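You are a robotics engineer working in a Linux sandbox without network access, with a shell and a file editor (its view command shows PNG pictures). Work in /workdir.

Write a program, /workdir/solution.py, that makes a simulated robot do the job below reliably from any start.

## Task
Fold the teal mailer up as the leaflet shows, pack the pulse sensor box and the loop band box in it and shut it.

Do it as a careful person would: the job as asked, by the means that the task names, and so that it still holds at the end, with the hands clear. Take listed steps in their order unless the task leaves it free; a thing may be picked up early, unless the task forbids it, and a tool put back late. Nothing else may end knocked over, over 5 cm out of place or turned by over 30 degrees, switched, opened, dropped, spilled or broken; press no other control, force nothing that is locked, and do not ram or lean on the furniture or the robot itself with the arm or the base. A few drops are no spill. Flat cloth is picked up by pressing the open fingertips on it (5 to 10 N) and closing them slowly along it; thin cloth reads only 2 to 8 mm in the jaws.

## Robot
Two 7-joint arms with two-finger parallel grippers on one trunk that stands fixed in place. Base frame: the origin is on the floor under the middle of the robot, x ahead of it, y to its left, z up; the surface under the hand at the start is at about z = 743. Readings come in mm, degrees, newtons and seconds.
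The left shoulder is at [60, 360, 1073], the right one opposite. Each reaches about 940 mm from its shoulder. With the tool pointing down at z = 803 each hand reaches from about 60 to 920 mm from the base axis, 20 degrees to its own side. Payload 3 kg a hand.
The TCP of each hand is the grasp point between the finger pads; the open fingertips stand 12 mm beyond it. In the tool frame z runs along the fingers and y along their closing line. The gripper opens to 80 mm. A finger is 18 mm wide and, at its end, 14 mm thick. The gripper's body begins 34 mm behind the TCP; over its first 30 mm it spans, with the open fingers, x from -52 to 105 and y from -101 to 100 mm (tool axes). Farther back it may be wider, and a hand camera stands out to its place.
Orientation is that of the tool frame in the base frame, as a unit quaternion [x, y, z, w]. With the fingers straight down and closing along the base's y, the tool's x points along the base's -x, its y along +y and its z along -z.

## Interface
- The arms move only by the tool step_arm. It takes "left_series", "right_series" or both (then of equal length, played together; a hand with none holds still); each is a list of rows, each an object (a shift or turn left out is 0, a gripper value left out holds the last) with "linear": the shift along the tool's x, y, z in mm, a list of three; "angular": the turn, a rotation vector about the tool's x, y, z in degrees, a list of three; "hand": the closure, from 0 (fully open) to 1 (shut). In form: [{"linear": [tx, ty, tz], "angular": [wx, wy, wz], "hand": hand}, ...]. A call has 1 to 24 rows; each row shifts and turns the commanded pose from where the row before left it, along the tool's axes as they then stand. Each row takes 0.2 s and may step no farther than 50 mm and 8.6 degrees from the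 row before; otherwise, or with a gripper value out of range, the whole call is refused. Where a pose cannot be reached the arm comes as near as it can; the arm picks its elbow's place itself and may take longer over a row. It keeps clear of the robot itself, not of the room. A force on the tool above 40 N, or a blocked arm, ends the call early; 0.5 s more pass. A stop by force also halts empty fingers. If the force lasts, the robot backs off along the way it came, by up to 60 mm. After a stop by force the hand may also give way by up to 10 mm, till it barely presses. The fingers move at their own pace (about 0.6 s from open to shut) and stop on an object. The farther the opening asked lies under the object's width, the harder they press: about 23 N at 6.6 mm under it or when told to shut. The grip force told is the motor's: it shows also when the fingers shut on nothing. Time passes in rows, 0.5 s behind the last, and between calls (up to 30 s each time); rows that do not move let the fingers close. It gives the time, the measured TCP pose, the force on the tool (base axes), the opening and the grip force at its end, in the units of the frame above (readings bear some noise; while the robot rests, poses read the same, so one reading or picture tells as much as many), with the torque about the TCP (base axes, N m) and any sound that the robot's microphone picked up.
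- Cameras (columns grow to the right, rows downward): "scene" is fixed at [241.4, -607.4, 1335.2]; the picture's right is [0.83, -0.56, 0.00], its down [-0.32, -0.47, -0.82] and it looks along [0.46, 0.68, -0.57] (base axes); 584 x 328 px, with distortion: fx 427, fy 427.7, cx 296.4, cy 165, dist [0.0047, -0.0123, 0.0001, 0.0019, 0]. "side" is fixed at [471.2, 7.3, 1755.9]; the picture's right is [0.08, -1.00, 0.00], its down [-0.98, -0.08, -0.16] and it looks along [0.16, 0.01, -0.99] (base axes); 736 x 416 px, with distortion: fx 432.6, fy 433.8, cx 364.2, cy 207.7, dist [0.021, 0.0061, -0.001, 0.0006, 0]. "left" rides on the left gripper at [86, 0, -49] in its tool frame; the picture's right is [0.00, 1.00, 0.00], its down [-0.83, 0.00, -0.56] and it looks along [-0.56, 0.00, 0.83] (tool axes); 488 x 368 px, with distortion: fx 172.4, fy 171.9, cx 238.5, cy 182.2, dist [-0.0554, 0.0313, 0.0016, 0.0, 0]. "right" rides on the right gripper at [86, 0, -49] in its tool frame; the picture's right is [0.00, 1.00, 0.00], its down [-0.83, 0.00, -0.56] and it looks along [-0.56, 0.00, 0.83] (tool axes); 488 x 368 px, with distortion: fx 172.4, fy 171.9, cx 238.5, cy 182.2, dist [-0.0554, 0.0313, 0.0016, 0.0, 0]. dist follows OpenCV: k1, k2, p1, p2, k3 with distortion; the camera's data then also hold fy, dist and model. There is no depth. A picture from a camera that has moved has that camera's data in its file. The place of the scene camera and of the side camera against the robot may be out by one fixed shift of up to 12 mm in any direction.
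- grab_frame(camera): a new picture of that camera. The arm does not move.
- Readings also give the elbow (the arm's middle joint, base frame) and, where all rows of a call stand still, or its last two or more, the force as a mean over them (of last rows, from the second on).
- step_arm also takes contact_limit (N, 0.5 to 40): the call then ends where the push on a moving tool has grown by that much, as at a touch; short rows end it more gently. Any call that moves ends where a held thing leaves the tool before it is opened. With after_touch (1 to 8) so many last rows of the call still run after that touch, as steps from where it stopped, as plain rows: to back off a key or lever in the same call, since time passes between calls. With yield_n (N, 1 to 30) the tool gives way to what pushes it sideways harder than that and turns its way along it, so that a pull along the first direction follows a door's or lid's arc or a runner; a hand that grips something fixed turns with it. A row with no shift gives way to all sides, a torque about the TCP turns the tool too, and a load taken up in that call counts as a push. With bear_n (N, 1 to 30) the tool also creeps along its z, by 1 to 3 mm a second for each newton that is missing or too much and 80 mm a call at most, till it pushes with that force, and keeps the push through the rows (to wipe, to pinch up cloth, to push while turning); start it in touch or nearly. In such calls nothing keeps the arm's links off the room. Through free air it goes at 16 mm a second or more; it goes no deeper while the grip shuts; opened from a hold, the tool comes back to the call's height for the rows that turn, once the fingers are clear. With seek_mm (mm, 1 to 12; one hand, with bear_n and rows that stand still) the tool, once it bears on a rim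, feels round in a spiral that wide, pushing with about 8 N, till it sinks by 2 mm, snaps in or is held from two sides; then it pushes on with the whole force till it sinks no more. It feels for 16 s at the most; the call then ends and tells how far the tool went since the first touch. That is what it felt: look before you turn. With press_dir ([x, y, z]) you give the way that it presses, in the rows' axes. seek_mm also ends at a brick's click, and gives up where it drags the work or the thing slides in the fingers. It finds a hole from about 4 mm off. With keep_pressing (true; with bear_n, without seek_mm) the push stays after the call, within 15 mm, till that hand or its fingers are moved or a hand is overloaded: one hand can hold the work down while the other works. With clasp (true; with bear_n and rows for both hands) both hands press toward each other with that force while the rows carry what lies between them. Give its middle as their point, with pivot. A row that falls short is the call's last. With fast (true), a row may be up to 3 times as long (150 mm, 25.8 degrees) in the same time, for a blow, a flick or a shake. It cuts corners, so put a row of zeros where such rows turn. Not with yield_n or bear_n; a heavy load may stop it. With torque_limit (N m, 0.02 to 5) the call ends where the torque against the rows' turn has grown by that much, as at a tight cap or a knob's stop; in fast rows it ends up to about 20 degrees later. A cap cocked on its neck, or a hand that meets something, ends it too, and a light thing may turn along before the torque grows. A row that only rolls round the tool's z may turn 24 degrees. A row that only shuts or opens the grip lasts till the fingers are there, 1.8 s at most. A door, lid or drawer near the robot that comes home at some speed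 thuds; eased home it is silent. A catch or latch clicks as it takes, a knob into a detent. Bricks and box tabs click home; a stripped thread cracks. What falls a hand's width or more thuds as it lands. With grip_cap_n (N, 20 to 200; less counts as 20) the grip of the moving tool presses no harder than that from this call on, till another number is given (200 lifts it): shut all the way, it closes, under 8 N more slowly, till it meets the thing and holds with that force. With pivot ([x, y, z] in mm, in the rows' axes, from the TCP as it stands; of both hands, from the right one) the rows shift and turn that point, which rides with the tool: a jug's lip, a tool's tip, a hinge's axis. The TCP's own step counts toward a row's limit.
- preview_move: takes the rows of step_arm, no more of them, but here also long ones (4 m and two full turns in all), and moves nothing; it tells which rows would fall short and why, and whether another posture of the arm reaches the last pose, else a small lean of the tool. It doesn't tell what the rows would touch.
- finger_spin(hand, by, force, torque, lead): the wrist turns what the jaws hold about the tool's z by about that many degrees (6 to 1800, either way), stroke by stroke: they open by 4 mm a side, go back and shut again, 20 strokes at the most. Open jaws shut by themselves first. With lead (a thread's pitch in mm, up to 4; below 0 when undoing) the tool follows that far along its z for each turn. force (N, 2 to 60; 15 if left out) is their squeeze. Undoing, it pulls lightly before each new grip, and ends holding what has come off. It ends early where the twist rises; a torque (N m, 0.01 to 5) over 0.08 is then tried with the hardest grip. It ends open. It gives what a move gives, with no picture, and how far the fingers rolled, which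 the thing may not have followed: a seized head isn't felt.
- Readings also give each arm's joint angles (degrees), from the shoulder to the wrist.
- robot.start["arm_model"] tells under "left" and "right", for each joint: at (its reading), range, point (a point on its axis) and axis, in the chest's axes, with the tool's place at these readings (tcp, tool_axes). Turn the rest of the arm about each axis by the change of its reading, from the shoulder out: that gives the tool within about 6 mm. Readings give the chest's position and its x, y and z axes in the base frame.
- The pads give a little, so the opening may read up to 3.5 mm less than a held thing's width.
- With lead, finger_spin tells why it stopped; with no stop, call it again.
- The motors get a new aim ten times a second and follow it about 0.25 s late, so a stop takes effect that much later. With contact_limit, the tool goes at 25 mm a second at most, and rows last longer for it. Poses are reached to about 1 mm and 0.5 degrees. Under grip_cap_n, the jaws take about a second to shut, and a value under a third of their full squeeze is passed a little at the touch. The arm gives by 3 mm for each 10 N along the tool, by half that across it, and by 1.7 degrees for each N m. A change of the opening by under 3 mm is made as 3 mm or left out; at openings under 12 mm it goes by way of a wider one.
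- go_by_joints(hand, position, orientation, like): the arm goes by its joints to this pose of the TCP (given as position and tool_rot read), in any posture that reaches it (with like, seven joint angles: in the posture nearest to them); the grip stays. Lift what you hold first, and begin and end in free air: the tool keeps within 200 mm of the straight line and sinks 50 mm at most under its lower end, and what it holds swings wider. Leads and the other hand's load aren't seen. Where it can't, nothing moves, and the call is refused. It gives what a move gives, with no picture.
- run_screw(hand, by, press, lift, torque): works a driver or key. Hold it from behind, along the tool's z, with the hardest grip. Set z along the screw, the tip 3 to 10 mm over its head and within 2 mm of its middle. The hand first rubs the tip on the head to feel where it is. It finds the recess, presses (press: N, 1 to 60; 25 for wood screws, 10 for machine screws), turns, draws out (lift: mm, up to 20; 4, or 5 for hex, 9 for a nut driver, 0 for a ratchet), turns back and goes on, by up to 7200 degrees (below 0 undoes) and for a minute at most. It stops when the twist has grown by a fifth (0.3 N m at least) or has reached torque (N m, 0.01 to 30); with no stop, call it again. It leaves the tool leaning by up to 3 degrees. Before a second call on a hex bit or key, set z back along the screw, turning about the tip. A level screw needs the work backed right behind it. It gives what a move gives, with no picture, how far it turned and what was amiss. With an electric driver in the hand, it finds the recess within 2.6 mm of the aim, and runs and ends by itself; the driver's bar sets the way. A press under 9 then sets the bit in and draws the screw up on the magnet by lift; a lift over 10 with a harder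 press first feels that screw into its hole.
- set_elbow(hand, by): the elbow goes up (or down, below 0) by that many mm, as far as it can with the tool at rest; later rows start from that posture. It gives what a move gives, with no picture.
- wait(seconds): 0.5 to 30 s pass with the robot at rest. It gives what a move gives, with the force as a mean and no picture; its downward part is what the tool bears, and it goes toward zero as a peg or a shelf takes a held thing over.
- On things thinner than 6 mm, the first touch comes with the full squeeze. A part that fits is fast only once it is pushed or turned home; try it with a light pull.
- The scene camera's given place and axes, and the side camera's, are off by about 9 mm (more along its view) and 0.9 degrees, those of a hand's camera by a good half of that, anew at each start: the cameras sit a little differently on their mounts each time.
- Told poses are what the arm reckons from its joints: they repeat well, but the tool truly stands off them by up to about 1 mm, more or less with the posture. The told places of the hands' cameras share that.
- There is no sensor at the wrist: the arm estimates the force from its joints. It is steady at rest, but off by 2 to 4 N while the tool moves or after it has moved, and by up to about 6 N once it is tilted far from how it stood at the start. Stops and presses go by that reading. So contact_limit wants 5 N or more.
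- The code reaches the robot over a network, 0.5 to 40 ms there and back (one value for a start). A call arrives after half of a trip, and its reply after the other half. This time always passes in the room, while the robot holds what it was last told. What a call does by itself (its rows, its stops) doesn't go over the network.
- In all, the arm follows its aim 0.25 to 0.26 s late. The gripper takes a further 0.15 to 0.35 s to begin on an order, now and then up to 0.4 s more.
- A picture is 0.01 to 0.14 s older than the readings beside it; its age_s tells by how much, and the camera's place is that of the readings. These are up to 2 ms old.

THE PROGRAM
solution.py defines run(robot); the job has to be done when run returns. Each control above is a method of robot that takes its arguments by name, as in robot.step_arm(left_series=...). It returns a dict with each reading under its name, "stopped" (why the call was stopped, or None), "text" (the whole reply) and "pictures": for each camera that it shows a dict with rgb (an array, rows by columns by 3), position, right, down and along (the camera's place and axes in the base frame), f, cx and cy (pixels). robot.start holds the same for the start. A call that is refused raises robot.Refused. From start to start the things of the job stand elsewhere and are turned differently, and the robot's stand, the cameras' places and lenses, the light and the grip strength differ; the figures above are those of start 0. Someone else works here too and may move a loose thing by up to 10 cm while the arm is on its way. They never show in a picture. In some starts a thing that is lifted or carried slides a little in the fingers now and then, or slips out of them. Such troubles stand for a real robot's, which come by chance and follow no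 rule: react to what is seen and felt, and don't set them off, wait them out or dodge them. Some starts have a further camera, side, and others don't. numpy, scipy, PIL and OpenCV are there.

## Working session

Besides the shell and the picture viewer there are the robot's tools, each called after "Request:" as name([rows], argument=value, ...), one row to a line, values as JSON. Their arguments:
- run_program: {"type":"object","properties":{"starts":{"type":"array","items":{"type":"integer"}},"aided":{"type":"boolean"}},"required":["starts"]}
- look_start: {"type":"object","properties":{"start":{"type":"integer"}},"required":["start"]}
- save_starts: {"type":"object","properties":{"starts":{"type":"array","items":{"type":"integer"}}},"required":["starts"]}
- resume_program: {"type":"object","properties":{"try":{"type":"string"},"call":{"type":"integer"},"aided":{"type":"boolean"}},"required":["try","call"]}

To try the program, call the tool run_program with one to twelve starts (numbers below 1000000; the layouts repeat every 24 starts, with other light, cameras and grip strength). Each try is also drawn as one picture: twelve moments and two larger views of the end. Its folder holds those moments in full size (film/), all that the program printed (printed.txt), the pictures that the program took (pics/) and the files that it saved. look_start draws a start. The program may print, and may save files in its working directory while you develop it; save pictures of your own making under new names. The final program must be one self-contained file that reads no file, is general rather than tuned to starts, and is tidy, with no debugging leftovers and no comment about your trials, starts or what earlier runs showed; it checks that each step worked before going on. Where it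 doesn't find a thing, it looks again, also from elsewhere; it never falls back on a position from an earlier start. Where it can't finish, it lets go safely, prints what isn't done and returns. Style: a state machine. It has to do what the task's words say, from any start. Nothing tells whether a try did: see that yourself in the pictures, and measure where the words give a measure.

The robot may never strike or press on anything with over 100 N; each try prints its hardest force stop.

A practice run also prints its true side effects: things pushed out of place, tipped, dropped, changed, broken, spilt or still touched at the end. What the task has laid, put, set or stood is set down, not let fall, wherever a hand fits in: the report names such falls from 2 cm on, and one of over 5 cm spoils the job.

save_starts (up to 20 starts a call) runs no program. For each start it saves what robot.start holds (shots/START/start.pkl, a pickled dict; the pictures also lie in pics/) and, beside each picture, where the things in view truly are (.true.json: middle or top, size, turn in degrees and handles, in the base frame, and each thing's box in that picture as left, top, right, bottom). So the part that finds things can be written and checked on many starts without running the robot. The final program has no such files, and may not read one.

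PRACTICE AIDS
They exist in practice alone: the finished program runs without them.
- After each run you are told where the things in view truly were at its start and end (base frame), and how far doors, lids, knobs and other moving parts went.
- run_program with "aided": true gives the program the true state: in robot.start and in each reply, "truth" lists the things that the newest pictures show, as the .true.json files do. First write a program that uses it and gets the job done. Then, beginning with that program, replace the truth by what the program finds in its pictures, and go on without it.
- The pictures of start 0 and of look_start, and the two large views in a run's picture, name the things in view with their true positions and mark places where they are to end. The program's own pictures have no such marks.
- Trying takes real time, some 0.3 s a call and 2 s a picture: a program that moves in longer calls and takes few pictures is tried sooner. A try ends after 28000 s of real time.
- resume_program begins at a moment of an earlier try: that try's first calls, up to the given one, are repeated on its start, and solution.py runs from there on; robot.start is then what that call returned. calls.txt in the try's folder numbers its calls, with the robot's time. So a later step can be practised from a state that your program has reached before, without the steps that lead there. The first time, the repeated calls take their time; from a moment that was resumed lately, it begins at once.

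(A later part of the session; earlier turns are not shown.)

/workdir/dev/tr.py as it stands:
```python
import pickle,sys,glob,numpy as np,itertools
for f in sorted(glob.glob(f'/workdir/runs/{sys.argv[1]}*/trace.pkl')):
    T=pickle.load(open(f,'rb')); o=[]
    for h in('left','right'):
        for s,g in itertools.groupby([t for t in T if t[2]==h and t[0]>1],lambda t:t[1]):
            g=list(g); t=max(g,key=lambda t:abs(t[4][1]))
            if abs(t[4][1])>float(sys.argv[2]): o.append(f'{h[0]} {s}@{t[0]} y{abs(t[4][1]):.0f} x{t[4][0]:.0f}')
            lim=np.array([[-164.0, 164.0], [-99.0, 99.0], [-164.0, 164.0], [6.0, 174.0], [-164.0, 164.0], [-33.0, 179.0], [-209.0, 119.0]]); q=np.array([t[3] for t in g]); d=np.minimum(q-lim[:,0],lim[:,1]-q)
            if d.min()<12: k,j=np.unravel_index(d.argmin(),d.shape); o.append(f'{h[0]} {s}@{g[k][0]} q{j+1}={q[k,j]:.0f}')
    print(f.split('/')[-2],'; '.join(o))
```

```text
truly, at the end (base frame, mm): teal mailer middle [543.0, -68.0, 738.0], turned -91.0 degrees; pulse sensor box middle [549.0, -33.0, 749.0], turned 179.0 degrees; teal mailer inside top [547.0, -68.0, 740.0], turned -91.0 degrees; loop band box middle [548.0, -104.0, 748.0], turned -1.0 degrees; teal mailer right wall top middle [542.0, -163.0, 799.0], turned to 92.1 degrees (shut 90.0, open 0.0); teal mailer left wall top middle [545.0, 27.0, 800.0], turned to 87.6 degrees (shut 90.0, open 0.0); teal mailer right front ear middle [510.0, -163.0, 768.0], turned to 89.5 degrees (shut 90.0, open 0.0); teal mailer left front ear middle [513.0, 27.0, 768.0], turned to 89.5 degrees (shut 90.0, open 0.0); teal mailer right outer wall middle [542.0, -167.0, 769.0], turned to 89.6 degrees (shut 90.0, open 0.0); teal mailer left outer wall middle [545.0, 30.0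, 769.0], turned to 89.5 degrees (shut 90.0, open 0.0); teal mailer right inner wall middle [542.0, -160.0, 769.0], turned to 87.2 degrees (shut 90.0, open 0.0); teal mailer right lid wing middle [543.0, -150.0, 775.0], turned to 103.1 degrees (shut 90.0, open 0.0); teal mailer left inner wall middle [545.0, 23.0, 770.0], turned to 91.7 degrees (shut 90.0, open 0.0); teal mailer left lid wing middle [546.0, 14.0, 775.0], turned to 101.6 degrees (shut 90.0, open 0.0); teal mailer right back ear middle [573.0, -164.0, 767.0], turned to 89.5 degrees (shut 90.0, open 0.0); teal mailer left back ear middle [576.0, 26.0, 767.0], turned to 89.5 degrees (shut 90.0, open 0.0)
truly, parts that move: teal mailer left front ear turns from 90 (shut) to 0 (open) degrees: -0 at the start, -46.9 to 145.9 on the way, 89.5 at the end; teal mailer left wall top turns from 90 (shut) to 0 (open) degrees: 0 at the start, -0.2 to 91.4 on the way, 87.6 at the end; teal mailer front wall turns from 90 (shut) to 0 (open) degrees: 0 at the start, -4.9 to 153 on the way, 89.3 at the end; teal mailer left outer wall turns from 90 (shut) to 0 (open) degrees: -0 at the start, -2.1 to 90.4 on the way, 89.5 at the end; teal mailer left inner wall turns from 90 (shut) to 0 (open) degrees: 0 at the start, 0 to 107.4 on the way, 91.7 at the end; teal mailer right inner wall turns from 90 (shut) to 0 (open) degrees: 0 at the start, 0 to 105.3 on the way, 87.2 at the end; teal mailer right wall top turns from 90 (shut) to 0 (open) degrees: 0 at the start, -0.2 to 93.3 on the way, 92.1 at the end; teal mailer right outer wall turns from 90 (shut) to 0 (open) degrees: -0 at the start, -2.1 to 90.4 on the way, 89.6 at the end

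start 80: the program ran to its end; ended at 870 s after 360 calls; force stops 0; side effects: none; picture: runs/069_start80/film.png
truly, at the start (base frame, mm): teal mailer middle [593.0, 76.0, 747.0], turned -63.0 degrees; pulse sensor box middle [659.0, 379.0, 755.0], turned -84.0 degrees; teal mailer inside top [596.0, 77.0, 749.0], turned -63.0 degrees; loop band box middle [650.0, -317.0, 754.0], turned -118.0 degrees; teal mailer left inner wall middle [504.0, 250.0, 747.0], turned to 0.0 degrees (shut 90.0, open 0.0); teal mailer left back ear middle [615.0, 221.0, 747.0], turned to 0.0 degrees (shut 90.0, open 0.0); teal mailer left wall top middle [519.0, 221.0, 747.0], turned to 0.0 degrees (shut 90.0, open 0.0); teal mailer left lid wing middle [698.0, 251.0, 747.0], turned to 0.0 degrees (shut 90.0, open 0.0); teal mailer left outer wall middle [534.0, 191.0, 747.0], turned to -0.0 degrees (shut 90.0, open 0.0); teal mailer right inner wall middle [682.0, -99.0, 747.0], turned to 0.0 degrees (shut 90.0, open 0.0); teal mailer right wall top middle [667.0, -70.0, 747.0], turned to 0.0 degrees (shut 90.0, open 0.0); teal mailer right front ear middle [571.0, -70.0, 747.0], turned to -0.0 degrees (shut 90.0, open 0.0); teal mailer right outer wall middle [651.0, -39.0, 747.0], turned to -0.0 degrees (shut 90.0, open 0.0); teal mailer left front ear middle [462.0, 144.0, 747.0], turned to -0.0 degrees (shut 90.0, open 0.0); teal mailer back wall middle [671.0, 115.0, 747.0], turned to -0.0 degrees (shut 90.0, open 0.0); teal mailer lid middle [747.0, 154.0, 747.0], turned to -0.0 degrees (shut 90.0, open 0.0)
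truly, at the end (base frame, mm): teal mailer middle [539.0, -73.0, 747.0], turned -92.0 degrees; pulse sensor box middle [545.0, -39.0, 758.0], turned -1.0 degrees; teal mailer inside top [543.0, -73.0, 749.0], turned -92.0 degrees; loop band box middle [543.0, -109.0, 757.0], turned 179.0 degrees; teal mailer right wall top middle [536.0, -168.0, 808.0], turned to 88.3 degrees (shut 90.0, open 0.0); teal mailer right front ear middle [504.0, -167.0, 777.0], turned to 89.5 degrees (shut 90.0, open 0.0); teal mailer left wall top middle [542.0, 22.0, 808.0], turned to 88.1 degrees (shut 90.0, open 0.0); teal mailer left front ear middle [510.0, 23.0, 777.0], turned to 89.5 degrees (shut 90.0, open 0.0); teal mailer right outer wall middle [536.0, -172.0, 778.0], turned to 89.5 degrees (shut 90.0, open 0.0); teal mailer right inner wall middle [536.0, -165.0, 778.0], turned to 91.0 degrees (shut 90.0, open 0.0); teal mailer left outer wall middle [542.0, 25.0, 778.0], turned to 89.5 degrees (shut 90.0, open 0.0); teal mailer right lid wing middle [538.0, -156.0, 784.0], turned to 101.7 degrees (shut 90.0, open 0.0); teal mailer left inner wall middle [542.0, 18.0, 778.0], turned to 91.3 degrees (shut 90.0, open 0.0); teal mailer left lid wing middle [542.0, 10.0, 784.0], turned to 100.5 degrees (shut 90.0, open 0.0); teal mailer right back ear middle [567.0, -169.0, 776.0], turned to 89.5 degrees (shut 90.0, open 0.0); teal mailer left back ear middle [573.0, 21.0, 776.0], turned to 89.5 degrees (shut 90.0, open 0.0)
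truly, parts that move: teal mailer left inner wall turns from 90 (shut) to 0 (open) degrees: 0 at the start, 0 to 105.7 on the way, 91.3 at the end; teal mailer left back ear turns from 90 (shut) to 0 (open) degrees: 0 at the start, -42.2 to 141.8 on the way, 89.5 at the end; teal mailer left wall top turns from 90 (shut) to 0 (open) degrees: 0 at the start, -0.2 to 89.2 on the way, 88.1 at the end; teal mailer left lid wing turns from 90 (shut) to 0 (open) degrees: 0 at the start, 0 to 169.2 on the way, 100.5 at the end; teal mailer left outer wall turns from 90 (shut) to 0 (open) degrees: -0 at the start, -2.3 to 90.4 on the way, 89.5 at the end; teal mailer right inner wall turns from 90 (shut) to 0 (open) degrees: 0 at the start, 0 to 103.4 on the way, 91 at the end; teal mailer right wall top turns from 90 (shut) to 0 (open) degrees: 0 at the start, -0.2 to 89.5 on the way, 88.3 at the end; teal mailer right front ear turns from 90 (shut) to 0 (open) degrees: -0 at the start, -47.4 to 142.6 on the way, 89.5 at the end

start 82: the program ran to its end; ended at 850 s after 372 calls; force stops 0; side effects: none; picture: runs/069_start82/film.png
truly, at the start (base frame, mm): teal mailer middle [575.0, -24.0, 738.0], turned -103.0 degrees; pulse sensor box middle [593.0, 317.0, 746.0], turned -113.0 degrees; teal mailer inside top [579.0, -25.0, 740.0], turned -103.0 degrees; loop band box middle [664.0, -333.0, 745.0], turned 97.0 degrees; teal mailer right back ear middle [632.0, -160.0, 738.0], turned to 0.0 degrees (shut 90.0, open 0.0); teal mailer right inner wall middle [532.0, -215.0, 738.0], turned to 0.0 degrees (shut 90.0, open 0.0); teal mailer right wall top middle [539.0, -183.0, 738.0], turned to 0.0 degrees (shut 90.0, open 0.0); teal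 mailer right outer wall middle [547.0, -150.0, 738.0], turned to -0.0 degrees (shut 90.0, open 0.0); teal mailer right lid wing middle [720.0, -169.0, 738.0], turned to 0.0 degrees (shut 90.0, open 0.0); teal mailer right front ear middle [465.0, -122.0, 738.0], turned to -0.0 degrees (shut 90.0, open 0.0); teal mailer back wall middle [660.0, -43.0, 738.0], turned to -0.0 degrees (shut 90.0, open 0.0); teal mailer lid middle [743.0, -62.0, 738.0], turned to -0.0 degrees (shut 90.0, open 0.0); teal mailer left front ear middle [518.0, 112.0, 738.0], turned to -0.0 degrees (shut 90.0, open 0.0); teal mailer left inner wall middle [618.0, 167.0, 738.0], turned to 0.0 degrees (shut 90.0, open 0.0); teal mailer left wall top middle [611.0, 135.0, 738.0], turned to 0.0 degrees (shut 90.0, open 0.0); teal mailer left outer wall middle [603.0, 102.0, 738.0], turned to -0.0 degrees (shut 90.0, open 0.0)
truly, at the end (base frame, mm): teal mailer middle [525.0, -70.0, 738.0], turned -94.0 degrees; pulse sensor box middle [533.0, -36.0, 749.0], turned 177.0 degrees; teal mailer inside top [529.0, -70.0, 740.0], turned -94.0 degrees; loop band box middle [527.0, -107.0, 748.0], turned 177.0 degrees; teal mailer right wall top middle [519.0, -165.0, 799.0], turned to 90.5 degrees (shut 90.0, open 0.0); teal mailer right front ear middle [488.0, -163.0, 768.0], turned to 89.5 degrees (shut 90.0, open 0.0); teal mailer left wall top middle [531.0, 25.0, 800.0], turned to 88.0 degrees (shut 90.0, open 0.0); teal mailer left front ear middle [499.0, 27.0, 768.0], turned to 89.5 degrees (shut 90.0, open 0.0); teal mailer right outer wall middle [519.0, -168.0, 769.0], turned to 89.5 degrees (shut 90.0, open 0.0); teal mailer right inner wall middle [520.0, -161.0, 769.0], turned to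 88.8 degrees (shut 90.0, open 0.0); teal mailer right lid wing middle [521.0, -153.0, 775.0], turned to 100.8 degrees (shut 90.0, open 0.0); teal mailer left outer wall middle [531.0, 28.0, 769.0], turned to 89.5 degrees (shut 90.0, open 0.0); teal mailer left inner wall middle [531.0, 21.0, 770.0], turned to 91.3 degrees (shut 90.0, open 0.0); teal mailer left lid wing middle [531.0, 13.0, 775.0], turned to 100.2 degrees (shut 90.0, open 0.0); teal mailer right back ear middle [550.0, -167.0, 767.0], turned to 89.5 degrees (shut 90.0, open 0.0); teal mailer left back ear middle [562.0, 23.0, 767.0], turned to 89.5 degrees (shut 90.0, open 0.0)
truly, parts that move: teal mailer right back ear turns from 90 (shut) to 0 (open) degrees: 0 at the start, -50.2 to 142 on the way, 89.5 at the end; teal mailer right inner wall turns from 90 (shut) to 0 (open) degrees: 0 at the start, 0 to 107.2 on the way, 88.8 at the end; teal mailer right wall top turns from 90 (shut) to 0 (open) degrees: 0 at the start, -0.1 to 91.8 on the way, 90.5 at the end; teal mailer right outer wall turns from 90 (shut) to 0 (open) degrees: -0 at the start, -2.1 to 90.4 on the way, 89.5 at the end; teal mailer right lid wing turns from 90 (shut) to 0 (open) degrees: 0 at the start, 0 to 169.6 on the way, 100.8 at the end; teal mailer right front ear turns from 90 (shut) to 0 (open) degrees: -0 at the start, -51.6 to 143.5 on the way, 89.5 at the end; teal mailer back wall turns from 90 (shut) to 0 (open) degrees: -0 at the start, -1.5 to 153.6 on the way, 90.9 at the end; teal mailer lid turns from 90 (shut) to 0 (open) degrees: -0 at the start, -4.7 to 91.5 on the way, 91.5 at the end

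start 83: the program ran to its end; ended at 859 s after 365 calls; force stops 0; side effects: none; picture: runs/069_start83/film.png
truly, at the start (base frame, mm): teal mailer middle [584.0, 38.0, 749.0], turned -91.0 degrees; pulse sensor box middle [731.0, 289.0, 756.0], turned -118.0 degrees; teal mailer inside top [588.0, 38.0, 750.0], turned -91.0 degrees; loop band box middle [602.0, -280.0, 756.0], turned 21.0 degrees; teal mailer right inner wall middle [581.0, -158.0, 749.0], turned to 0.0 degrees (shut 90.0, open 0.0); teal mailer right wall top middle [582.0, -125.0, 749.0], turned to 0.0 degrees (shut 90.0, open 0.0); teal mailer right front ear middle [497.0, -81.0, 749.0], turned to -0.0 degrees (shut 90.0, open 0.0); teal mailer right outer wall middle [582.0, -91.0, 749.0], turned to -0.0 degrees (shut 90.0, open 0.0); teal mailer left inner wall middle [586.0, 234.0, 749.0], turned to 0.0 degrees (shut 90.0, open 0.0); teal mailer left wall top middle [586.0, 201.0, 749.0], turned to 0.0 degrees (shut 90.0, open 0.0); teal mailer left outer wall middle [585.0, 167.0, 749.0], turned to -0.0 degrees (shut 90.0, open 0.0); teal mailer right back ear middle [668.0, -83.0, 749.0], turned to 0.0 degrees (shut 90.0, open 0.0); teal mailer left back ear middle [671.0, 157.0, 749.0], turned to 0.0 degrees (shut 90.0, open 0.0); teal mailer left front ear middle [500.0, 159.0, 749.0], turned to -0.0 degrees (shut 90.0, open 0.0); teal mailer front wall middle [497.0, 39.0, 749.0], turned to 0.0 degrees (shut 90.0, open 0.0); teal mailer left lid wing middle [758.0, 145.0, 749.0], turned to 0.0 degrees (shut 90.0, open 0.0)
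truly, at the end (base frame, mm): teal mailer middle [526.0, -68.0, 749.0], turned -88.0 degrees; pulse sensor box middle [530.0, -33.0, 759.0], turned -178.0 degrees; teal mailer inside top [530.0, -68.0, 750.0], turned -88.0 degrees; loop band box middle [532.0, -103.0, 759.0], turned 2.0 degrees; teal mailer left wall top middle [523.0, 27.0, 810.0], turned to 87.8 degrees (shut 90.0, open 0.0); teal mailer right wall top middle [529.0, -164.0, 810.0], turned to 87.9 degrees (shut 90.0, open 0.0); teal mailer left front ear middle [491.0, 26.0, 778.0], turned to 89.5 degrees (shut 90.0, open 0.0); teal mailer right front ear middle [497.0, -165.0, 778.0], turned to 89.5 degrees (shut 90.0, open 0.0); teal mailer left outer wall middle [523.0, 30.0, 779.0], turned to 89.5 degrees (shut 90.0, open 0.0); teal mailer right outer wall middle [529.0, -167.0, 779.0], turned to 89.5 degrees (shut 90.0, open 0.0); teal mailer left inner wall middle [523.0, 23.0, 780.0], turned to 91.5 degrees (shut 90.0, open 0.0); teal mailer right inner wall middle [528.0, -160.0, 780.0], turned to 91.4 degrees (shut 90.0, open 0.0); teal mailer left lid wing middle [524.0, 14.0, 785.0], turned to 102.1 degrees (shut 90.0, open 0.0); teal mailer right lid wing middle [529.0, -150.0, 785.0], turned to 102.7 degrees (shut 90.0, open 0.0); teal mailer left back ear middle [554.0, 28.0, 777.0], turned to 89.5 degrees (shut 90.0, open 0.0); teal mailer right back ear middle [560.0, -163.0, 777.0], turned to 89.5 degrees (shut 90.0, open 0.0)
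truly, parts that move: teal mailer right inner wall turns from 90 (shut) to 0 (open) degrees: 0 at the start, 0 to 109.3 on the way, 91.4 at the end; teal mailer right wall top turns from 90 (shut) to 0 (open) degrees: 0 at the start, -0.2 to 89.5 on the way, 87.9 at the end; teal mailer right front ear turns from 90 (shut) to 0 (open) degrees: -0 at the start, -47.3 to 143.9 on the way, 89.5 at the end; teal mailer right outer wall turns from 90 (shut) to 0 (open) degrees: -0 at the start, -2.6 to 90.4 on the way, 89.5 at the end; teal mailer left inner wall turns from 90 (shut) to 0 (open) degrees: 0 at the start, 0 to 108 on the way, 91.5 at the end; teal mailer left wall top turns from 90 (shut) to 0 (open) degrees: 0 at the start, -0.2 to 89.3 on the way, 87.8 at the end; teal mailer left outer wall turns from 90 (shut) to 0 (open) degrees: -0 at the start, -2.1 to 90.4 on the way, 89.5 at the end; teal mailer right back ear turns from 90 (shut) to 0 (open) degrees: 0 at the start, -47.4 to 143.7 on the way, 89.5 at the end

start 85: the program ran to its end; ended at 830 s after 348 calls; force stops 0; side effects: none; picture: runs/069_start85/film.png
truly, at the start (base frame, mm): teal mailer middle [559.0, -62.0, 735.0], turned -101.0 degrees; pulse sensor box middle [538.0, 252.0, 743.0], turned 110.0 degrees; teal mailer inside top [563.0, -63.0, 737.0], turned -101.0 degrees; loop band box middle [609.0, -478.0, 742.0], turned -20.0 degrees; teal mailer right inner wall middle [521.0, -255.0, 735.0], turned to 0.0 degrees (shut 90.0, open 0.0); teal mailer right wall top middle [527.0, -222.0, 735.0], turned to 0.0 degrees (shut 90.0, open 0.0); teal mailer right outer wall middle [534.0, -189.0, 735.0], turned to -0.0 degrees (shut 90.0, open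 0.0); teal mailer left inner wall middle [597.0, 130.0, 735.0], turned to 0.0 degrees (shut 90.0, open 0.0); teal mailer left wall top middle [590.0, 97.0, 735.0], turned to 0.0 degrees (shut 90.0, open 0.0); teal mailer right front ear middle [451.0, -163.0, 735.0], turned to -0.0 degrees (shut 90.0, open 0.0); teal mailer left outer wall middle [584.0, 64.0, 735.0], turned to -0.0 degrees (shut 90.0, open 0.0); teal mailer right back ear middle [619.0, -197.0, 735.0], turned to 0.0 degrees (shut 90.0, open 0.0); teal mailer left front ear middle [498.0, 72.0, 735.0], turned to -0.0 degrees (shut 90.0, open 0.0); teal mailer left back ear middle [666.0, 39.0, 735.0], turned to 0.0 degrees (shut 90.0, open 0.0); teal mailer right lid wing middle [707.0, -203.0, 735.0], turned to 0.0 degrees (shut 90.0, open 0.0); teal mailer front wall middle [474.0, -45.0, 735.0], turned to 0.0 degrees (shut 90.0, open 0.0)
truly, at the end (base frame, mm): teal mailer middle [520.0, -72.0, 735.0], turned -95.0 degrees; pulse sensor box middle [528.0, -37.0, 746.0], turned 175.0 degrees; teal mailer inside top [524.0, -72.0, 737.0], turned -95.0 degrees; loop band box middle [522.0, -107.0, 745.0], turned -5.0 degrees; teal mailer right wall top middle [512.0, -167.0, 796.0], turned to 90.1 degrees (shut 90.0, open 0.0); teal mailer left wall top middle [528.0, 23.0, 796.0], turned to 88.1 degrees (shut 90.0, open 0.0); teal mailer left front ear middle [497.0, 25.0, 765.0], turned to 89.5 degrees (shut 90.0, open 0.0); teal mailer right outer wall middle [511.0, -170.0, 766.0], turned to 89.5 degrees (shut 90.0, open 0.0); teal mailer right inner wall middle [512.0, -163.0, 766.0], turned to 89.2 degrees (shut 90.0, open 0.0); teal mailer right lid wing middle [514.0, -154.0, 772.0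], turned to 101.8 degrees (shut 90.0, open 0.0); teal mailer left outer wall middle [529.0, 26.0, 766.0], turned to 89.5 degrees (shut 90.0, open 0.0); teal mailer left inner wall middle [528.0, 19.0, 767.0], turned to 91.2 degrees (shut 90.0, open 0.0); teal mailer left lid wing middle [528.0, 11.0, 772.0], turned to 99.8 degrees (shut 90.0, open 0.0); teal mailer right back ear middle [542.0, -170.0, 764.0], turned to 89.5 degrees (shut 90.0, open 0.0); teal mailer left back ear middle [559.0, 20.0, 764.0], turned to 89.5 degrees (shut 90.0, open 0.0); teal mailer front wall middle [463.0, -67.0, 766.0], turned to 89.3 degrees (shut 90.0, open 0.0)
truly, parts that move: teal mailer right inner wall turns from 90 (shut) to 0 (open) degrees: 0 at the start, 0 to 103.7 on the way, 89.2 at the end; teal mailer right wall top turns from 90 (shut) to 0 (open) degrees: 0 at the start, -0.2 to 91.2 on the way, 90.1 at the end; teal mailer right outer wall turns from 90 (shut) to 0 (open) degrees: -0 at the start, -2.6 to 90.4 on the way, 89.5 at the end; teal mailer left inner wall turns from 90 (shut) to 0 (open) degrees: 0 at the start, 0 to 106.1 on the way, 91.2 at the end; teal mailer left wall top turns from 90 (shut) to 0 (open) degrees: 0 at the start, -0.2 to 97.5 on the way, 88.1 at the end; teal mailer right front ear turns from 90 (shut) to 0 (open) degrees: -0 at the start, -48 to 144.3 on the way, 89.5 at the end; teal mailer left outer wall turns from 90 (shut) to 0 (open) degrees: -0 at the start, -2.1 to 90.4 on the way, 89.5 at the end; teal mailer right back ear turns from 90 (shut) to 0 (open) degrees: 0 at the start, -44.3 to 143.6 on the way, 89.5 at the end

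start 86: the program ran to its end; ended at 843 s after 355 calls; force stops 1, the hardest at 40 N; side effects: none; picture: runs/069_start86/film.png
truly, at the start (base frame, mm): teal mailer middle [578.0, 133.0, 734.0], turned -133.0 degrees; pulse sensor box middle [663.0, 414.0, 742.0], turned -5.0 degrees; teal mailer inside top [581.0, 130.0, 736.0], turned -133.0 degrees; loop band box middle [759.0, -359.0, 741.0], turned 57.0 degrees; teal mailer right lid wing middle [631.0, -65.0, 734.0], turned to 0.0 degrees (shut 90.0, open 0.0); teal mailer right back ear middle [559.0, -14.0, 734.0], turned to 0.0 degrees (shut 90.0, open 0.0); teal mailer left front ear middle [597.0, 279.0, 734.0], turned to -0.0 degrees (shut 90.0, open 0.0); teal mailer front wall middle [514.0, 192.0, 734.0], turned to 0.0 degrees (shut 90.0, open 0.0); teal mailer right wall top middle [467.0, 13.0, 734.0], turned to 0.0 degrees (shut 90.0, open 0.0); teal mailer lid middle [705.0, 15.0, 734.0], turned to -0.0 degrees (shut 90.0, open 0.0); teal mailer right inner wall middle [445.0, -11.0, 734.0], turned to 0.0 degrees (shut 90.0, open 0.0); teal mailer right outer wall middle [490.0, 38.0, 734.0], turned to -0.0 degrees (shut 90.0, open 0.0); teal mailer left outer wall middle [666.0, 227.0, 734.0], turned to -0.0 degrees (shut 90.0, open 0.0); teal mailer back wall middle [642.0, 73.0, 734.0], turned to -0.0 degrees (shut 90.0, open 0.0); teal mailer tuck flap middle [764.0, -40.0, 734.0], turned to -0.0 degrees (shut 90.0, open 0.0); teal mailer left wall top middle [689.0, 252.0, 734.0], turned to 0.0 degrees (shut 90.0, open 0.0)
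truly, at the end (base frame, mm): teal mailer middle [533.0, -69.0, 734.0], turned -92.0 degrees; pulse sensor box middle [541.0, -35.0, 745.0], turned -1.0 degrees; loop band box middle [536.0, -104.0, 744.0], turned -1.0 degrees; teal mailer right wall top middle [530.0, -164.0, 796.0], turned to 88.2 degrees (shut 90.0, open 0.0); teal mailer right front ear middle [499.0, -163.0, 764.0], turned to 89.5 degrees (shut 90.0, open 0.0); teal mailer left wall top middle [536.0, 27.0, 796.0], turned to 88.1 degrees (shut 90.0, open 0.0); teal mailer left front ear middle [504.0, 27.0, 764.0], turned to 89.5 degrees (shut 90.0, open 0.0); teal mailer right outer wall middle [530.0, -167.0, 765.0], turned to 89.5 degrees (shut 90.0, open 0.0); teal mailer right inner wall middle [531.0, -160.0, 766.0], turned to 91.1 degrees (shut 90.0, open 0.0); teal mailer left outer wall middle [536.0, 30.0, 765.0], turned to 89.5 degrees (shut 90.0, open 0.0); teal mailer right lid wing middle [532.0, -150.0, 771.0], turned to 103.3 degrees (shut 90.0, open 0.0); teal mailer left inner wall middle [536.0, 23.0, 766.0], turned to 91.3 degrees (shut 90.0, open 0.0); teal mailer left lid wing middle [536.0, 13.0, 771.0], turned to 102.9 degrees (shut 90.0, open 0.0); teal mailer right back ear middle [561.0, -165.0, 763.0], turned to 89.5 degrees (shut 90.0, open 0.0); teal mailer left back ear middle [567.0, 26.0, 763.0], turned to 89.5 degrees (shut 90.0, open 0.0); teal mailer front wall middle [476.0, -67.0, 765.0], turned to 89.3 degrees (shut 90.0, open 0.0)
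truly, parts that move: teal mailer right lid wing turns from 90 (shut) to 0 (open) degrees: 0 at the start, 0 to 172 on the way, 103.3 at the end; teal mailer right back ear turns from 90 (shut) to 0 (open) degrees: 0 at the start, -47.1 to 144.4 on the way, 89.5 at the end; teal mailer left front ear turns from 90 (shut) to 0 (open) degrees: -0 at the start, -26.9 to 141.1 on the way, 89.5 at the end; teal mailer front wall turns from 90 (shut) to 0 (open) degrees: 0 at the start, -4.1 to 147.5 on the way, 89.3 at the end; teal mailer right wall top turns from 90 (shut) to 0 (open) degrees: 0 at the start, -0.2 to 89.8 on the way, 88.2 at the end; teal mailer lid turns from 90 (shut) to 0 (open) degrees: -0 at the start, -1.8 to 91.5 on the way, 91.5 at the end; teal mailer right inner wall turns from 90 (shut) to 0 (open) degrees: 0 at the start, 0 to 109.8 on the way, 91.1 at the end; teal mailer right outer wall turns from 90 (shut) to 0 (open) degrees: -0 at the start, -2.1 to 90.4 on the way, 89.5 at the end

start 87: the program ran to its end; ended at 852 s after 351 calls; force stops 0; side effects: none; picture: runs/069_start87/film.png
truly, at the start (base frame, mm): teal mailer middle [619.0, 23.0, 744.0], turned -40.0 degrees; pulse sensor box middle [781.0, 443.0, 752.0], turned 15.0 degrees; teal mailer inside top [621.0, 26.0, 746.0], turned -40.0 degrees; loop band box middle [552.0, -230.0, 751.0], turned 108.0 degrees; teal mailer front wall middle [563.0, -44.0, 744.0], turned to 0.0 degrees (shut 90.0, open 0.0); teal mailer right front ear middle [656.0, -119.0, 744.0], turned to -0.0 degrees (shut 90.0, open 0.0); teal mailer left back ear middle [581.0, 166.0, 744.0], turned to 0.0 degrees (shut 90.0, open 0.0); teal mailer left inner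 wall middle [467.0, 148.0, 744.0], turned to 0.0 degrees (shut 90.0, open 0.0); teal mailer left wall top middle [493.0, 127.0, 744.0], turned to -0.0 degrees (shut 90.0, open 0.0); teal mailer left outer wall middle [519.0, 106.0, 744.0], turned to -0.0 degrees (shut 90.0, open 0.0); teal mailer left lid wing middle [645.0, 226.0, 744.0], turned to 0.0 degrees (shut 90.0, open 0.0); teal mailer left front ear middle [472.0, 34.0, 744.0], turned to -0.0 degrees (shut 90.0, open 0.0); teal mailer right outer wall middle [718.0, -59.0, 744.0], turned to -0.0 degrees (shut 90.0, open 0.0); teal mailer right wall top middle [744.0, -81.0, 744.0], turned to 0.0 degrees (shut 90.0, open 0.0); teal mailer back wall middle [674.0, 90.0, 744.0], turned to -0.0 degrees (shut 90.0, open 0.0); teal mailer right inner wall middle [770.0, -102.0, 744.0], turned to 0.0 degrees (shut 90.0, open 0.0)
truly, at the end (base frame, mm): teal mailer middle [535.0, -50.0, 744.0], turned -94.0 degrees; pulse sensor box middle [543.0, -15.0, 755.0], turned -5.0 degrees; loop band box middle [538.0, -84.0, 754.0], turned 176.0 degrees; teal mailer right wall top middle [528.0, -145.0, 805.0], turned to 90.2 degrees (shut 90.0, open 0.0); teal mailer right front ear middle [496.0, -143.0, 774.0], turned to 89.5 degrees (shut 90.0, open 0.0); teal mailer right outer wall middle [528.0, -149.0, 775.0], turned to 89.5 degrees (shut 90.0, open 0.0); teal mailer left wall top middle [542.0, 45.0, 805.0], turned to 88.5 degrees (shut 90.0, open 0.0); teal mailer left front ear middle [511.0, 47.0, 774.0], turned to 89.5 degrees (shut 90.0, open 0.0); teal mailer right inner wall middle [528.0, -142.0, 775.0], turned to 89.1 degrees (shut 90.0, open 0.0); teal mailer right lid wing middle [530.0, -132.0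, 781.0], turned to 102.4 degrees (shut 90.0, open 0.0); teal mailer left outer wall middle [543.0, 48.0, 775.0], turned to 89.5 degrees (shut 90.0, open 0.0); teal mailer right back ear middle [559.0, -148.0, 773.0], turned to 89.5 degrees (shut 90.0, open 0.0); teal mailer left inner wall middle [542.0, 41.0, 775.0], turned to 90.8 degrees (shut 90.0, open 0.0); teal mailer left lid wing middle [542.0, 32.0, 781.0], turned to 102.1 degrees (shut 90.0, open 0.0); teal mailer left back ear middle [573.0, 42.0, 773.0], turned to 89.5 degrees (shut 90.0, open 0.0); teal mailer front wall middle [478.0, -46.0, 775.0], turned to 89.3 degrees (shut 90.0, open 0.0)
truly, parts that move: teal mailer front wall turns from 90 (shut) to 0 (open) degrees: 0 at the start, -4.8 to 152.2 on the way, 89.3 at the end; teal mailer right front ear turns from 90 (shut) to 0 (open) degrees: -0 at the start, -44.3 to 145 on the way, 89.5 at the end; teal mailer left back ear turns from 90 (shut) to 0 (open) degrees: 0 at the start, -39.5 to 140.4 on the way, 89.5 at the end; teal mailer left inner wall turns from 90 (shut) to 0 (open) degrees: 0 at the start, 0 to 106.6 on the way, 90.8 at the end; teal mailer left wall top turns from 90 (shut) to 0 (open) degrees: -0 at the start, -0.2 to 89.7 on the way, 88.5 at the end; teal mailer left outer wall turns from 90 (shut) to 0 (open) degrees: -0 at the start, -2.1 to 90.4 on the way, 89.5 at the end; teal mailer left lid wing turns from 90 (shut) to 0 (open) degrees: 0 at the start, 0 to 170.5 on the way, 102.1 at the end; teal mailer left front ear turns from 90 (shut) to 0 (open) degrees: -0 at the start, -44.3 to 144.4 on the way, 89.5 at the end

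start 88: the program ran to its end; ended at 881 s after 379 calls; force stops 0; side effects: none; picture: runs/069_start88/film.png
truly, at the start (base frame, mm): teal mailer middle [561.0, 7.0, 751.0], turned -122.0 degrees; pulse sensor box middle [617.0, 318.0, 759.0], turned 132.0 degrees; teal mailer inside top [564.0, 5.0, 753.0], turned -122.0 degrees; loop band box middle [611.0, -268.0, 758.0], turned -62.0 degrees; teal mailer left front ear middle [552.0, 154.0, 751.0], turned to -0.0 degrees (shut 90.0, open 0.0); teal mailer right lid wing middle [649.0, -178.0, 751.0], turned to 0.0 degrees (shut 90.0, open 0.0); teal mailer left inner wall middle [665.0, 173.0, 751.0], turned to 0.0 degrees (shut 90.0, open 0.0); teal mailer left wall top middle [647.0, 145.0, 751.0], turned to 0.0 degrees (shut 90.0, open 0.0); teal mailer left outer wall middle [629.0, 116.0, 751.0], turned to -0.0 degrees (shut 90.0, open 0.0); teal mailer right back ear middle [569.0, -140.0, 751.0], turned to 0.0 degrees (shut 90.0, open 0.0); teal mailer right inner wall middle [456.0, -159.0, 751.0], turned to 0.0 degrees (shut 90.0, open 0.0); teal mailer front wall middle [487.0, 53.0, 751.0], turned to 0.0 degrees (shut 90.0, open 0.0); teal mailer tuck flap middle [776.0, -128.0, 751.0], turned to -0.0 degrees (shut 90.0, open 0.0); teal mailer right wall top middle [474.0, -131.0, 751.0], turned to 0.0 degrees (shut 90.0, open 0.0); teal mailer lid middle [707.0, -85.0, 751.0], turned to -0.0 degrees (shut 90.0, open 0.0); teal mailer right outer wall middle [492.0, -102.0, 751.0], turned to -0.0 degrees (shut 90.0, open 0.0)
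truly, at the end (base frame, mm): teal mailer middle [531.0, -73.0, 751.0], turned -94.0 degrees; pulse sensor box middle [539.0, -37.0, 762.0], turned 176.0 degrees; teal mailer inside top [535.0, -73.0, 753.0], turned -94.0 degrees; loop band box middle [533.0, -109.0, 761.0], turned -5.0 degrees; teal mailer right wall top middle [524.0, -168.0, 813.0], turned to 88.4 degrees (shut 90.0, open 0.0); teal mailer right front ear middle [492.0, -165.0, 781.0], turned to 89.5 degrees (shut 90.0, open 0.0); teal mailer left wall top middle [539.0, 22.0, 813.0], turned to 88.1 degrees (shut 90.0, open 0.0); teal mailer left front ear middle [507.0, 24.0, 781.0], turned to 89.5 degrees (shut 90.0, open 0.0); teal mailer right outer wall middle [524.0, -171.0, 782.0], turned to 89.5 degrees (shut 90.0, open 0.0); teal mailer right inner wall middle [524.0, -164.0, 783.0], turned to 90.9 degrees (shut 90.0, open 0.0); teal mailer right lid wing middle [526.0, -155.0, 788.0], turned to 102.1 degrees (shut 90.0, open 0.0); teal mailer left outer wall middle [539.0, 25.0, 782.0], turned to 89.5 degrees (shut 90.0, open 0.0); teal mailer left inner wall middle [539.0, 18.0, 783.0], turned to 91.3 degrees (shut 90.0, open 0.0); teal mailer left lid wing middle [539.0, 10.0, 788.0], turned to 101.1 degrees (shut 90.0, open 0.0); teal mailer right back ear middle [555.0, -170.0, 780.0], turned to 89.5 degrees (shut 90.0, open 0.0); teal mailer left back ear middle [570.0, 20.0, 780.0], turned to 89.5 degrees (shut 90.0, open 0.0)
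truly, parts that move: teal mailer left front ear turns from 90 (shut) to 0 (open) degrees: -0 at the start, -53.6 to 143.7 on the way, 89.5 at the end; teal mailer right lid wing turns from 90 (shut) to 0 (open) degrees: 0 at the start, 0 to 170.8 on the way, 102.1 at the end; teal mailer left inner wall turns from 90 (shut) to 0 (open) degrees: 0 at the start, 0 to 106.5 on the way, 91.3 at the end; teal mailer left wall top turns from 90 (shut) to 0 (open) degrees: 0 at the start, -0.2 to 96.8 on the way, 88.1 at the end; teal mailer left outer wall turns from 90 (shut) to 0 (open) degrees: -0 at the start, -2.2 to 90.4 on the way, 89.5 at the end; teal mailer right back ear turns from 90 (shut) to 0 (open) degrees: 0 at the start, -48.7 to 145.4 on the way, 89.5 at the end; teal mailer right inner wall turns from 90 (shut) to 0 (open) degrees: 0 at the start, 0 to 110.6 on the way, 90.9 at the end; teal mailer front wall turns from 90 (shut) to 0 (open) degrees: 0 at the start, -3.3 to 154.9 on the way, 89.3 at the end

start 89: the program ran to its end; ended at 877 s after 378 calls; force stops 0; side effects: none; picture: runs/069_start89/film.png
truly, at the start (base frame, mm): teal mailer middle [615.0, 31.0, 735.0], turned -33.0 degrees; pulse sensor box middle [581.0, 336.0, 743.0], turned -52.0 degrees; teal mailer inside top [617.0, 35.0, 737.0], turned -33.0 degrees; loop band box middle [582.0, -351.0, 742.0], turned 94.0 degrees; teal mailer left lid wing middle [617.0, 236.0, 735.0], turned to 0.0 degrees (shut 90.0, open 0.0); teal mailer left back ear middle [561.0, 169.0, 735.0], turned to 0.0 degrees (shut 90.0, open 0.0); teal mailer left inner wall middle [450.0, 138.0, 735.0], turned to 0.0 degrees (shut 90.0, open 0.0); teal mailer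 left wall top middle [478.0, 120.0, 735.0], turned to -0.0 degrees (shut 90.0, open 0.0); teal mailer right front ear middle [668.0, -106.0, 735.0], turned to -0.0 degrees (shut 90.0, open 0.0); teal mailer left outer wall middle [507.0, 102.0, 735.0], turned to -0.0 degrees (shut 90.0, open 0.0); teal mailer lid middle [709.0, 176.0, 735.0], turned to -0.0 degrees (shut 90.0, open 0.0); teal mailer tuck flap middle [753.0, 244.0, 735.0], turned to -0.0 degrees (shut 90.0, open 0.0); teal mailer back wall middle [662.0, 104.0, 735.0], turned to -0.0 degrees (shut 90.0, open 0.0); teal mailer front wall middle [567.0, -41.0, 735.0], turned to 0.0 degrees (shut 90.0, open 0.0); teal mailer right wall top middle [751.0, -58.0, 735.0], turned to 0.0 degrees (shut 90.0, open 0.0); teal mailer right inner wall middle [779.0, -76.0, 735.0], turned to 0.0 degrees (shut 90.0, open 0.0)
truly, at the end (base frame, mm): teal mailer middle [526.0, -70.0, 735.0], turned -91.0 degrees; pulse sensor box middle [530.0, -35.0, 746.0], turned -1.0 degrees; teal mailer inside top [530.0, -70.0, 737.0], turned -91.0 degrees; loop band box middle [531.0, -104.0, 745.0], turned 179.0 degrees; teal mailer right wall top middle [524.0, -165.0, 796.0], turned to 88.2 degrees (shut 90.0, open 0.0); teal mailer left wall top middle [527.0, 25.0, 796.0], turned to 87.9 degrees (shut 90.0, open 0.0); teal mailer right front ear middle [492.0, -164.0, 765.0], turned to 89.5 degrees (shut 90.0, open 0.0); teal mailer left front ear middle [495.0, 26.0, 765.0], turned to 89.5 degrees (shut 90.0, open 0.0); teal mailer right outer wall middle [524.0, -168.0, 766.0], turned to 89.5 degrees (shut 90.0, open 0.0); teal mailer left outer wall middle [527.0, 29.0, 766.0], turned to 89.5 degrees (shut 90.0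, open 0.0); teal mailer right inner wall middle [524.0, -161.0, 766.0], turned to 91.1 degrees (shut 90.0, open 0.0); teal mailer right lid wing middle [525.0, -153.0, 772.0], turned to 100.1 degrees (shut 90.0, open 0.0); teal mailer left inner wall middle [527.0, 22.0, 766.0], turned to 91.5 degrees (shut 90.0, open 0.0); teal mailer left lid wing middle [528.0, 13.0, 772.0], turned to 101.9 degrees (shut 90.0, open 0.0); teal mailer right back ear middle [555.0, -165.0, 764.0], turned to 89.5 degrees (shut 90.0, open 0.0); teal mailer left back ear middle [558.0, 25.0, 764.0], turned to 89.5 degrees (shut 90.0, open 0.0)
truly, parts that move: teal mailer left lid wing turns from 90 (shut) to 0 (open) degrees: 0 at the start, 0 to 169.9 on the way, 101.9 at the end; teal mailer left back ear turns from 90 (shut) to 0 (open) degrees: 0 at the start, -44.1 to 143.8 on the way, 89.5 at the end; teal mailer left inner wall turns from 90 (shut) to 0 (open) degrees: 0 at the start, 0 to 106.5 on the way, 91.5 at the end; teal mailer left wall top turns from 90 (shut) to 0 (open) degrees: -0 at the start, -0.2 to 95.2 on the way, 87.9 at the end; teal mailer right front ear turns from 90 (shut) to 0 (open) degrees: -0 at the start, -45 to 143.3 on the way, 89.5 at the end; teal mailer left outer wall turns from 90 (shut) to 0 (open) degrees: -0 at the start, -2.1 to 90.4 on the way, 89.5 at the end; teal mailer lid turns from 90 (shut) to 0 (open) degrees: -0 at the start, -2.5 to 91.4 on the way, 91.4 at the end; teal mailer tuck flap turns from 90 (shut) to 0 (open) degrees: -0 at the start, -0 to 108.6 on the way, 88.2 at the end

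start 93: the program ran to its end; ended at 845 s after 350 calls; force stops 0; side effects: none; picture: runs/069_start93/film.png
truly, at the start (base frame, mm): teal mailer middle [649.0, 62.0, 737.0], turned -28.0 degrees; pulse sensor box middle [794.0, 453.0, 745.0], turned 66.0 degrees; teal mailer inside top [651.0, 65.0, 739.0], turned -28.0 degrees; loop band box middle [638.0, -260.0, 744.0], turned -108.0 degrees; teal mailer right front ear middle [714.0, -70.0, 737.0], turned to -0.0 degrees (shut 90.0, open 0.0); teal mailer front wall middle [608.0, -15.0, 737.0], turned to 0.0 degrees (shut 90.0, open 0.0); teal mailer right outer wall middle [763.0, 1.0, 737.0], turned to -0.0 degrees (shut 90.0, open 0.0); teal mailer right wall top middle [793.0, -15.0, 737.0], turned to 0.0 degrees (shut 90.0, open 0.0); teal mailer left front ear middle [503.0, 43.0, 737.0], turned to -0.0 degrees (shut 90.0, open 0.0); teal mailer right inner wall middle [822.0, -30.0, 737.0], turned to 0.0 degrees (shut 90.0, open 0.0)
truly, at the end (base frame, mm): teal mailer middle [597.0, -13.0, 737.0], turned -88.0 degrees; pulse sensor box middle [601.0, 22.0, 748.0], turned 2.0 degrees; loop band box middle [603.0, -49.0, 747.0], turned -178.0 degrees; teal mailer left wall top middle [593.0, 82.0, 799.0], turned to 88.2 degrees (shut 90.0, open 0.0); teal mailer right wall top middle [601.0, -109.0, 799.0], turned to 87.4 degrees (shut 90.0, open 0.0); teal mailer left front ear middle [562.0, 80.0, 767.0], turned to 89.5 degrees (shut 90.0, open 0.0); teal mailer left outer wall middle [593.0, 85.0, 768.0], turned to 89.5 degrees (shut 90.0, open 0.0); teal mailer left inner wall middle [594.0, 78.0, 769.0], turned to 91.1 degrees (shut 90.0, open 0.0);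 teal mailer right outer wall middle [601.0, -112.0, 768.0], turned to 89.6 degrees (shut 90.0, open 0.0); teal mailer left lid wing middle [595.0, 69.0, 774.0], turned to 102.5 degrees (shut 90.0, open 0.0); teal mailer right inner wall middle [601.0, -105.0, 769.0], turned to 91.9 degrees (shut 90.0, open 0.0); teal mailer right lid wing middle [601.0, -95.0, 774.0], turned to 102.7 degrees (shut 90.0, open 0.0); teal mailer left back ear middle [624.0, 83.0, 766.0], turned to 89.5 degrees (shut 90.0, open 0.0); teal mailer right back ear middle [632.0, -107.0, 766.0], turned to 89.5 degrees (shut 90.0, open 0.0); teal mailer front wall middle [540.0, -16.0, 768.0], turned to 89.3 degrees (shut 90.0, open 0.0); teal mailer tuck flap middle [543.0, -16.0, 767.0], turned to 88.2 degrees (shut 90.0, open 0.0)
truly, parts that move: teal mailer right front ear turns from 90 (shut) to 0 (open) degrees: -0 at the start, -38.5 to 144.1 on the way, 89.5 at the end; teal mailer front wall turns from 90 (shut) to 0 (open) degrees: 0 at the start, -3.6 to 150.8 on the way, 89.3 at the end; teal mailer right outer wall turns from 90 (shut) to 0 (open) degrees: -0 at the start, -2.3 to 90.4 on the way, 89.6 at the end; teal mailer right wall top turns from 90 (shut) to 0 (open) degrees: 0 at the start, -0.1 to 89.2 on the way, 87.4 at the end; teal mailer left front ear turns from 90 (shut) to 0 (open) degrees: -0 at the start, -38.5 to 143.1 on the way, 89.5 at the end; teal mailer right inner wall turns from 90 (shut) to 0 (open) degrees: 0 at the start, 0 to 110.5 on the way, 91.9 at the end; teal mailer lid turns from 90 (shut) to 0 (open) degrees: -0 at the start, -2 to 91.4 on the way, 91.4 at the end; teal mailer back wall turns from 90 (shut) to 0 (open) degrees: -0 at the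 start, -0.8 to 151.9 on the way, 91 at the end
```

```bash
cd /workdir; dev/sumlog; python3 dev/tr.py 069 450
```

```text
# 069_start75 clear_spacex3 arrangex2 | agree>=0.64 err [1.  0.2] max [2.6 1.5 0.5]
   The mailer is folded, packed and shut.
# 069_start77 clear_spacex4 arrangex4 | agree>=0.69 err [-0.3  0.2] max [2.2 1.7 0.6]
     ! 25 stopped in row 6 (left hand): the force on the tool passed its limit at 40 N (the readings are from after the stop); the commanded pose is now the measured one
   25 =TROUBLE | 
     in clear_space:self.shift_box(hand, name, spot) > shift_box:self.go(over(box, -1, 0), speed=8) [  4.  41.  -4. 112.   9.  15.  -7.] [ -2.   9.   1. 152.  86.  72.  20.]
   Trouble with making room: a move ended early: stopped in row 6 (left hand): the force on the tool passed its limit at 40 N (the readings are from after the stop); the com
     ! 94 stopped in row 8 (left hand): the force on the tool passed its limit at 40 N (the readings are from after the stop); the commanded pose is now the measured one
   The mailer is folded, packed and shut.
# 069_start78 clear_spacex4 arrangex3 | agree>=0.66 err [ 0.1 -0.1] max [1.4 1.2 0.5]
   20 =TROUBLE | 
     in clear_space:self.shift_box(hand, name, spot) > shift_box:box = self.approach_box(hand, name, over) [ 17.  29.  -6. 111.   6.  28.   7.] [ -9.   9.  -1. 151.  79.  75
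   Trouble with making room: the pulse sensor box is no longer where it was
   The mailer is folded, packed and shut.
# 069_start80 clear_spacex3 arrangex3 | agree>=0.74 err [0.1 0.3] max [0.7 1.  0.6]
   The mailer is folded, packed and shut.
# 069_start82 clear_spacex3 arrangex3 packx4 | agree>=0.59 err [ 0.6 -0.2] max [1.1 2.3 0.5]
   293 =TROUBLE | F89 B89 lf90 lb90 lo90 lt88 li91 rf90 rb90 ro90 rt88 ri91
     in pack:raise Trouble(f'the {name} is not in the hand') [ 19.   6. -13. 156.  94.  71.  20.] [ 15.  21.  -7. 148.  12.  12.  -0.]
   Trouble with packing the boxes: the loop band box is not in the hand
   The mailer is folded, packed and shut.
# 069_start83 clear_spacex3 arrangex3 | agree>=0.71 err [0.  0.4] max [0.7 1.2 0.5]
   The mailer is folded, packed and shut.
# 069_start85 clear_spacex2 arrangex3 | agree>=0.66 err [0.2 0.3] max [0.8 1.4 0.5]
   The mailer is folded, packed and shut.
# 069_start86 clear_spacex3 arrangex3 | agree>=0.65 err [-0.1  1.4] max [1.4 2.3 0.7]
     ! 71 stopped in row 8 (left hand): the force on the tool passed its limit at 40 N (the readings are from after the stop); the commanded pose is now the measured one
   The mailer is folded, packed and shut.
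# 069_start87 clear_spacex2 arrangex4 | agree>=0.75 err [0.1 0.2] max [0.8 1.2 0.7]
   The mailer is folded, packed and shut.
# 069_start88 clear_spacex3 arrangex3 packx4 | agree>=0.63 err [-0.3  0.3] max [0.9 1.5 0.6]
   278 =TROUBLE | F90 B89 lf90 lb90 lo90 lt89 li91 rf90 rb90 ro90 rt88 ri91
     in pack:raise Trouble(f'the {name} is not in the hand') [ 46.  26. -21. 136.  25.  22.  -1.] [  3.   7. -22. 152.  71.  81.  21.]
   Trouble with packing the boxes: the pulse sensor box is not in the hand
   The mailer is folded, packed and shut.
# 069_start89 clear_spacex3 arrangex5 | agree>=0.71 err [-0.2  0.9] max [0.9 2.  0.5]
   The mailer is folded, packed and shut.
# 069_start93 clear_spacex2 arrangex4 | agree>=0.7 err [ 0.8 -0.6] max [2.6 2.2 0.6]
   The mailer is folded, packed and shut.
069_start75 
069_start77 
069_start78 
069_start80 
069_start82 
069_start83 
069_start85 
069_start86 
069_start87 
069_start88 r bend_ears@162 y469 x300
069_start89 
069_start93 
```

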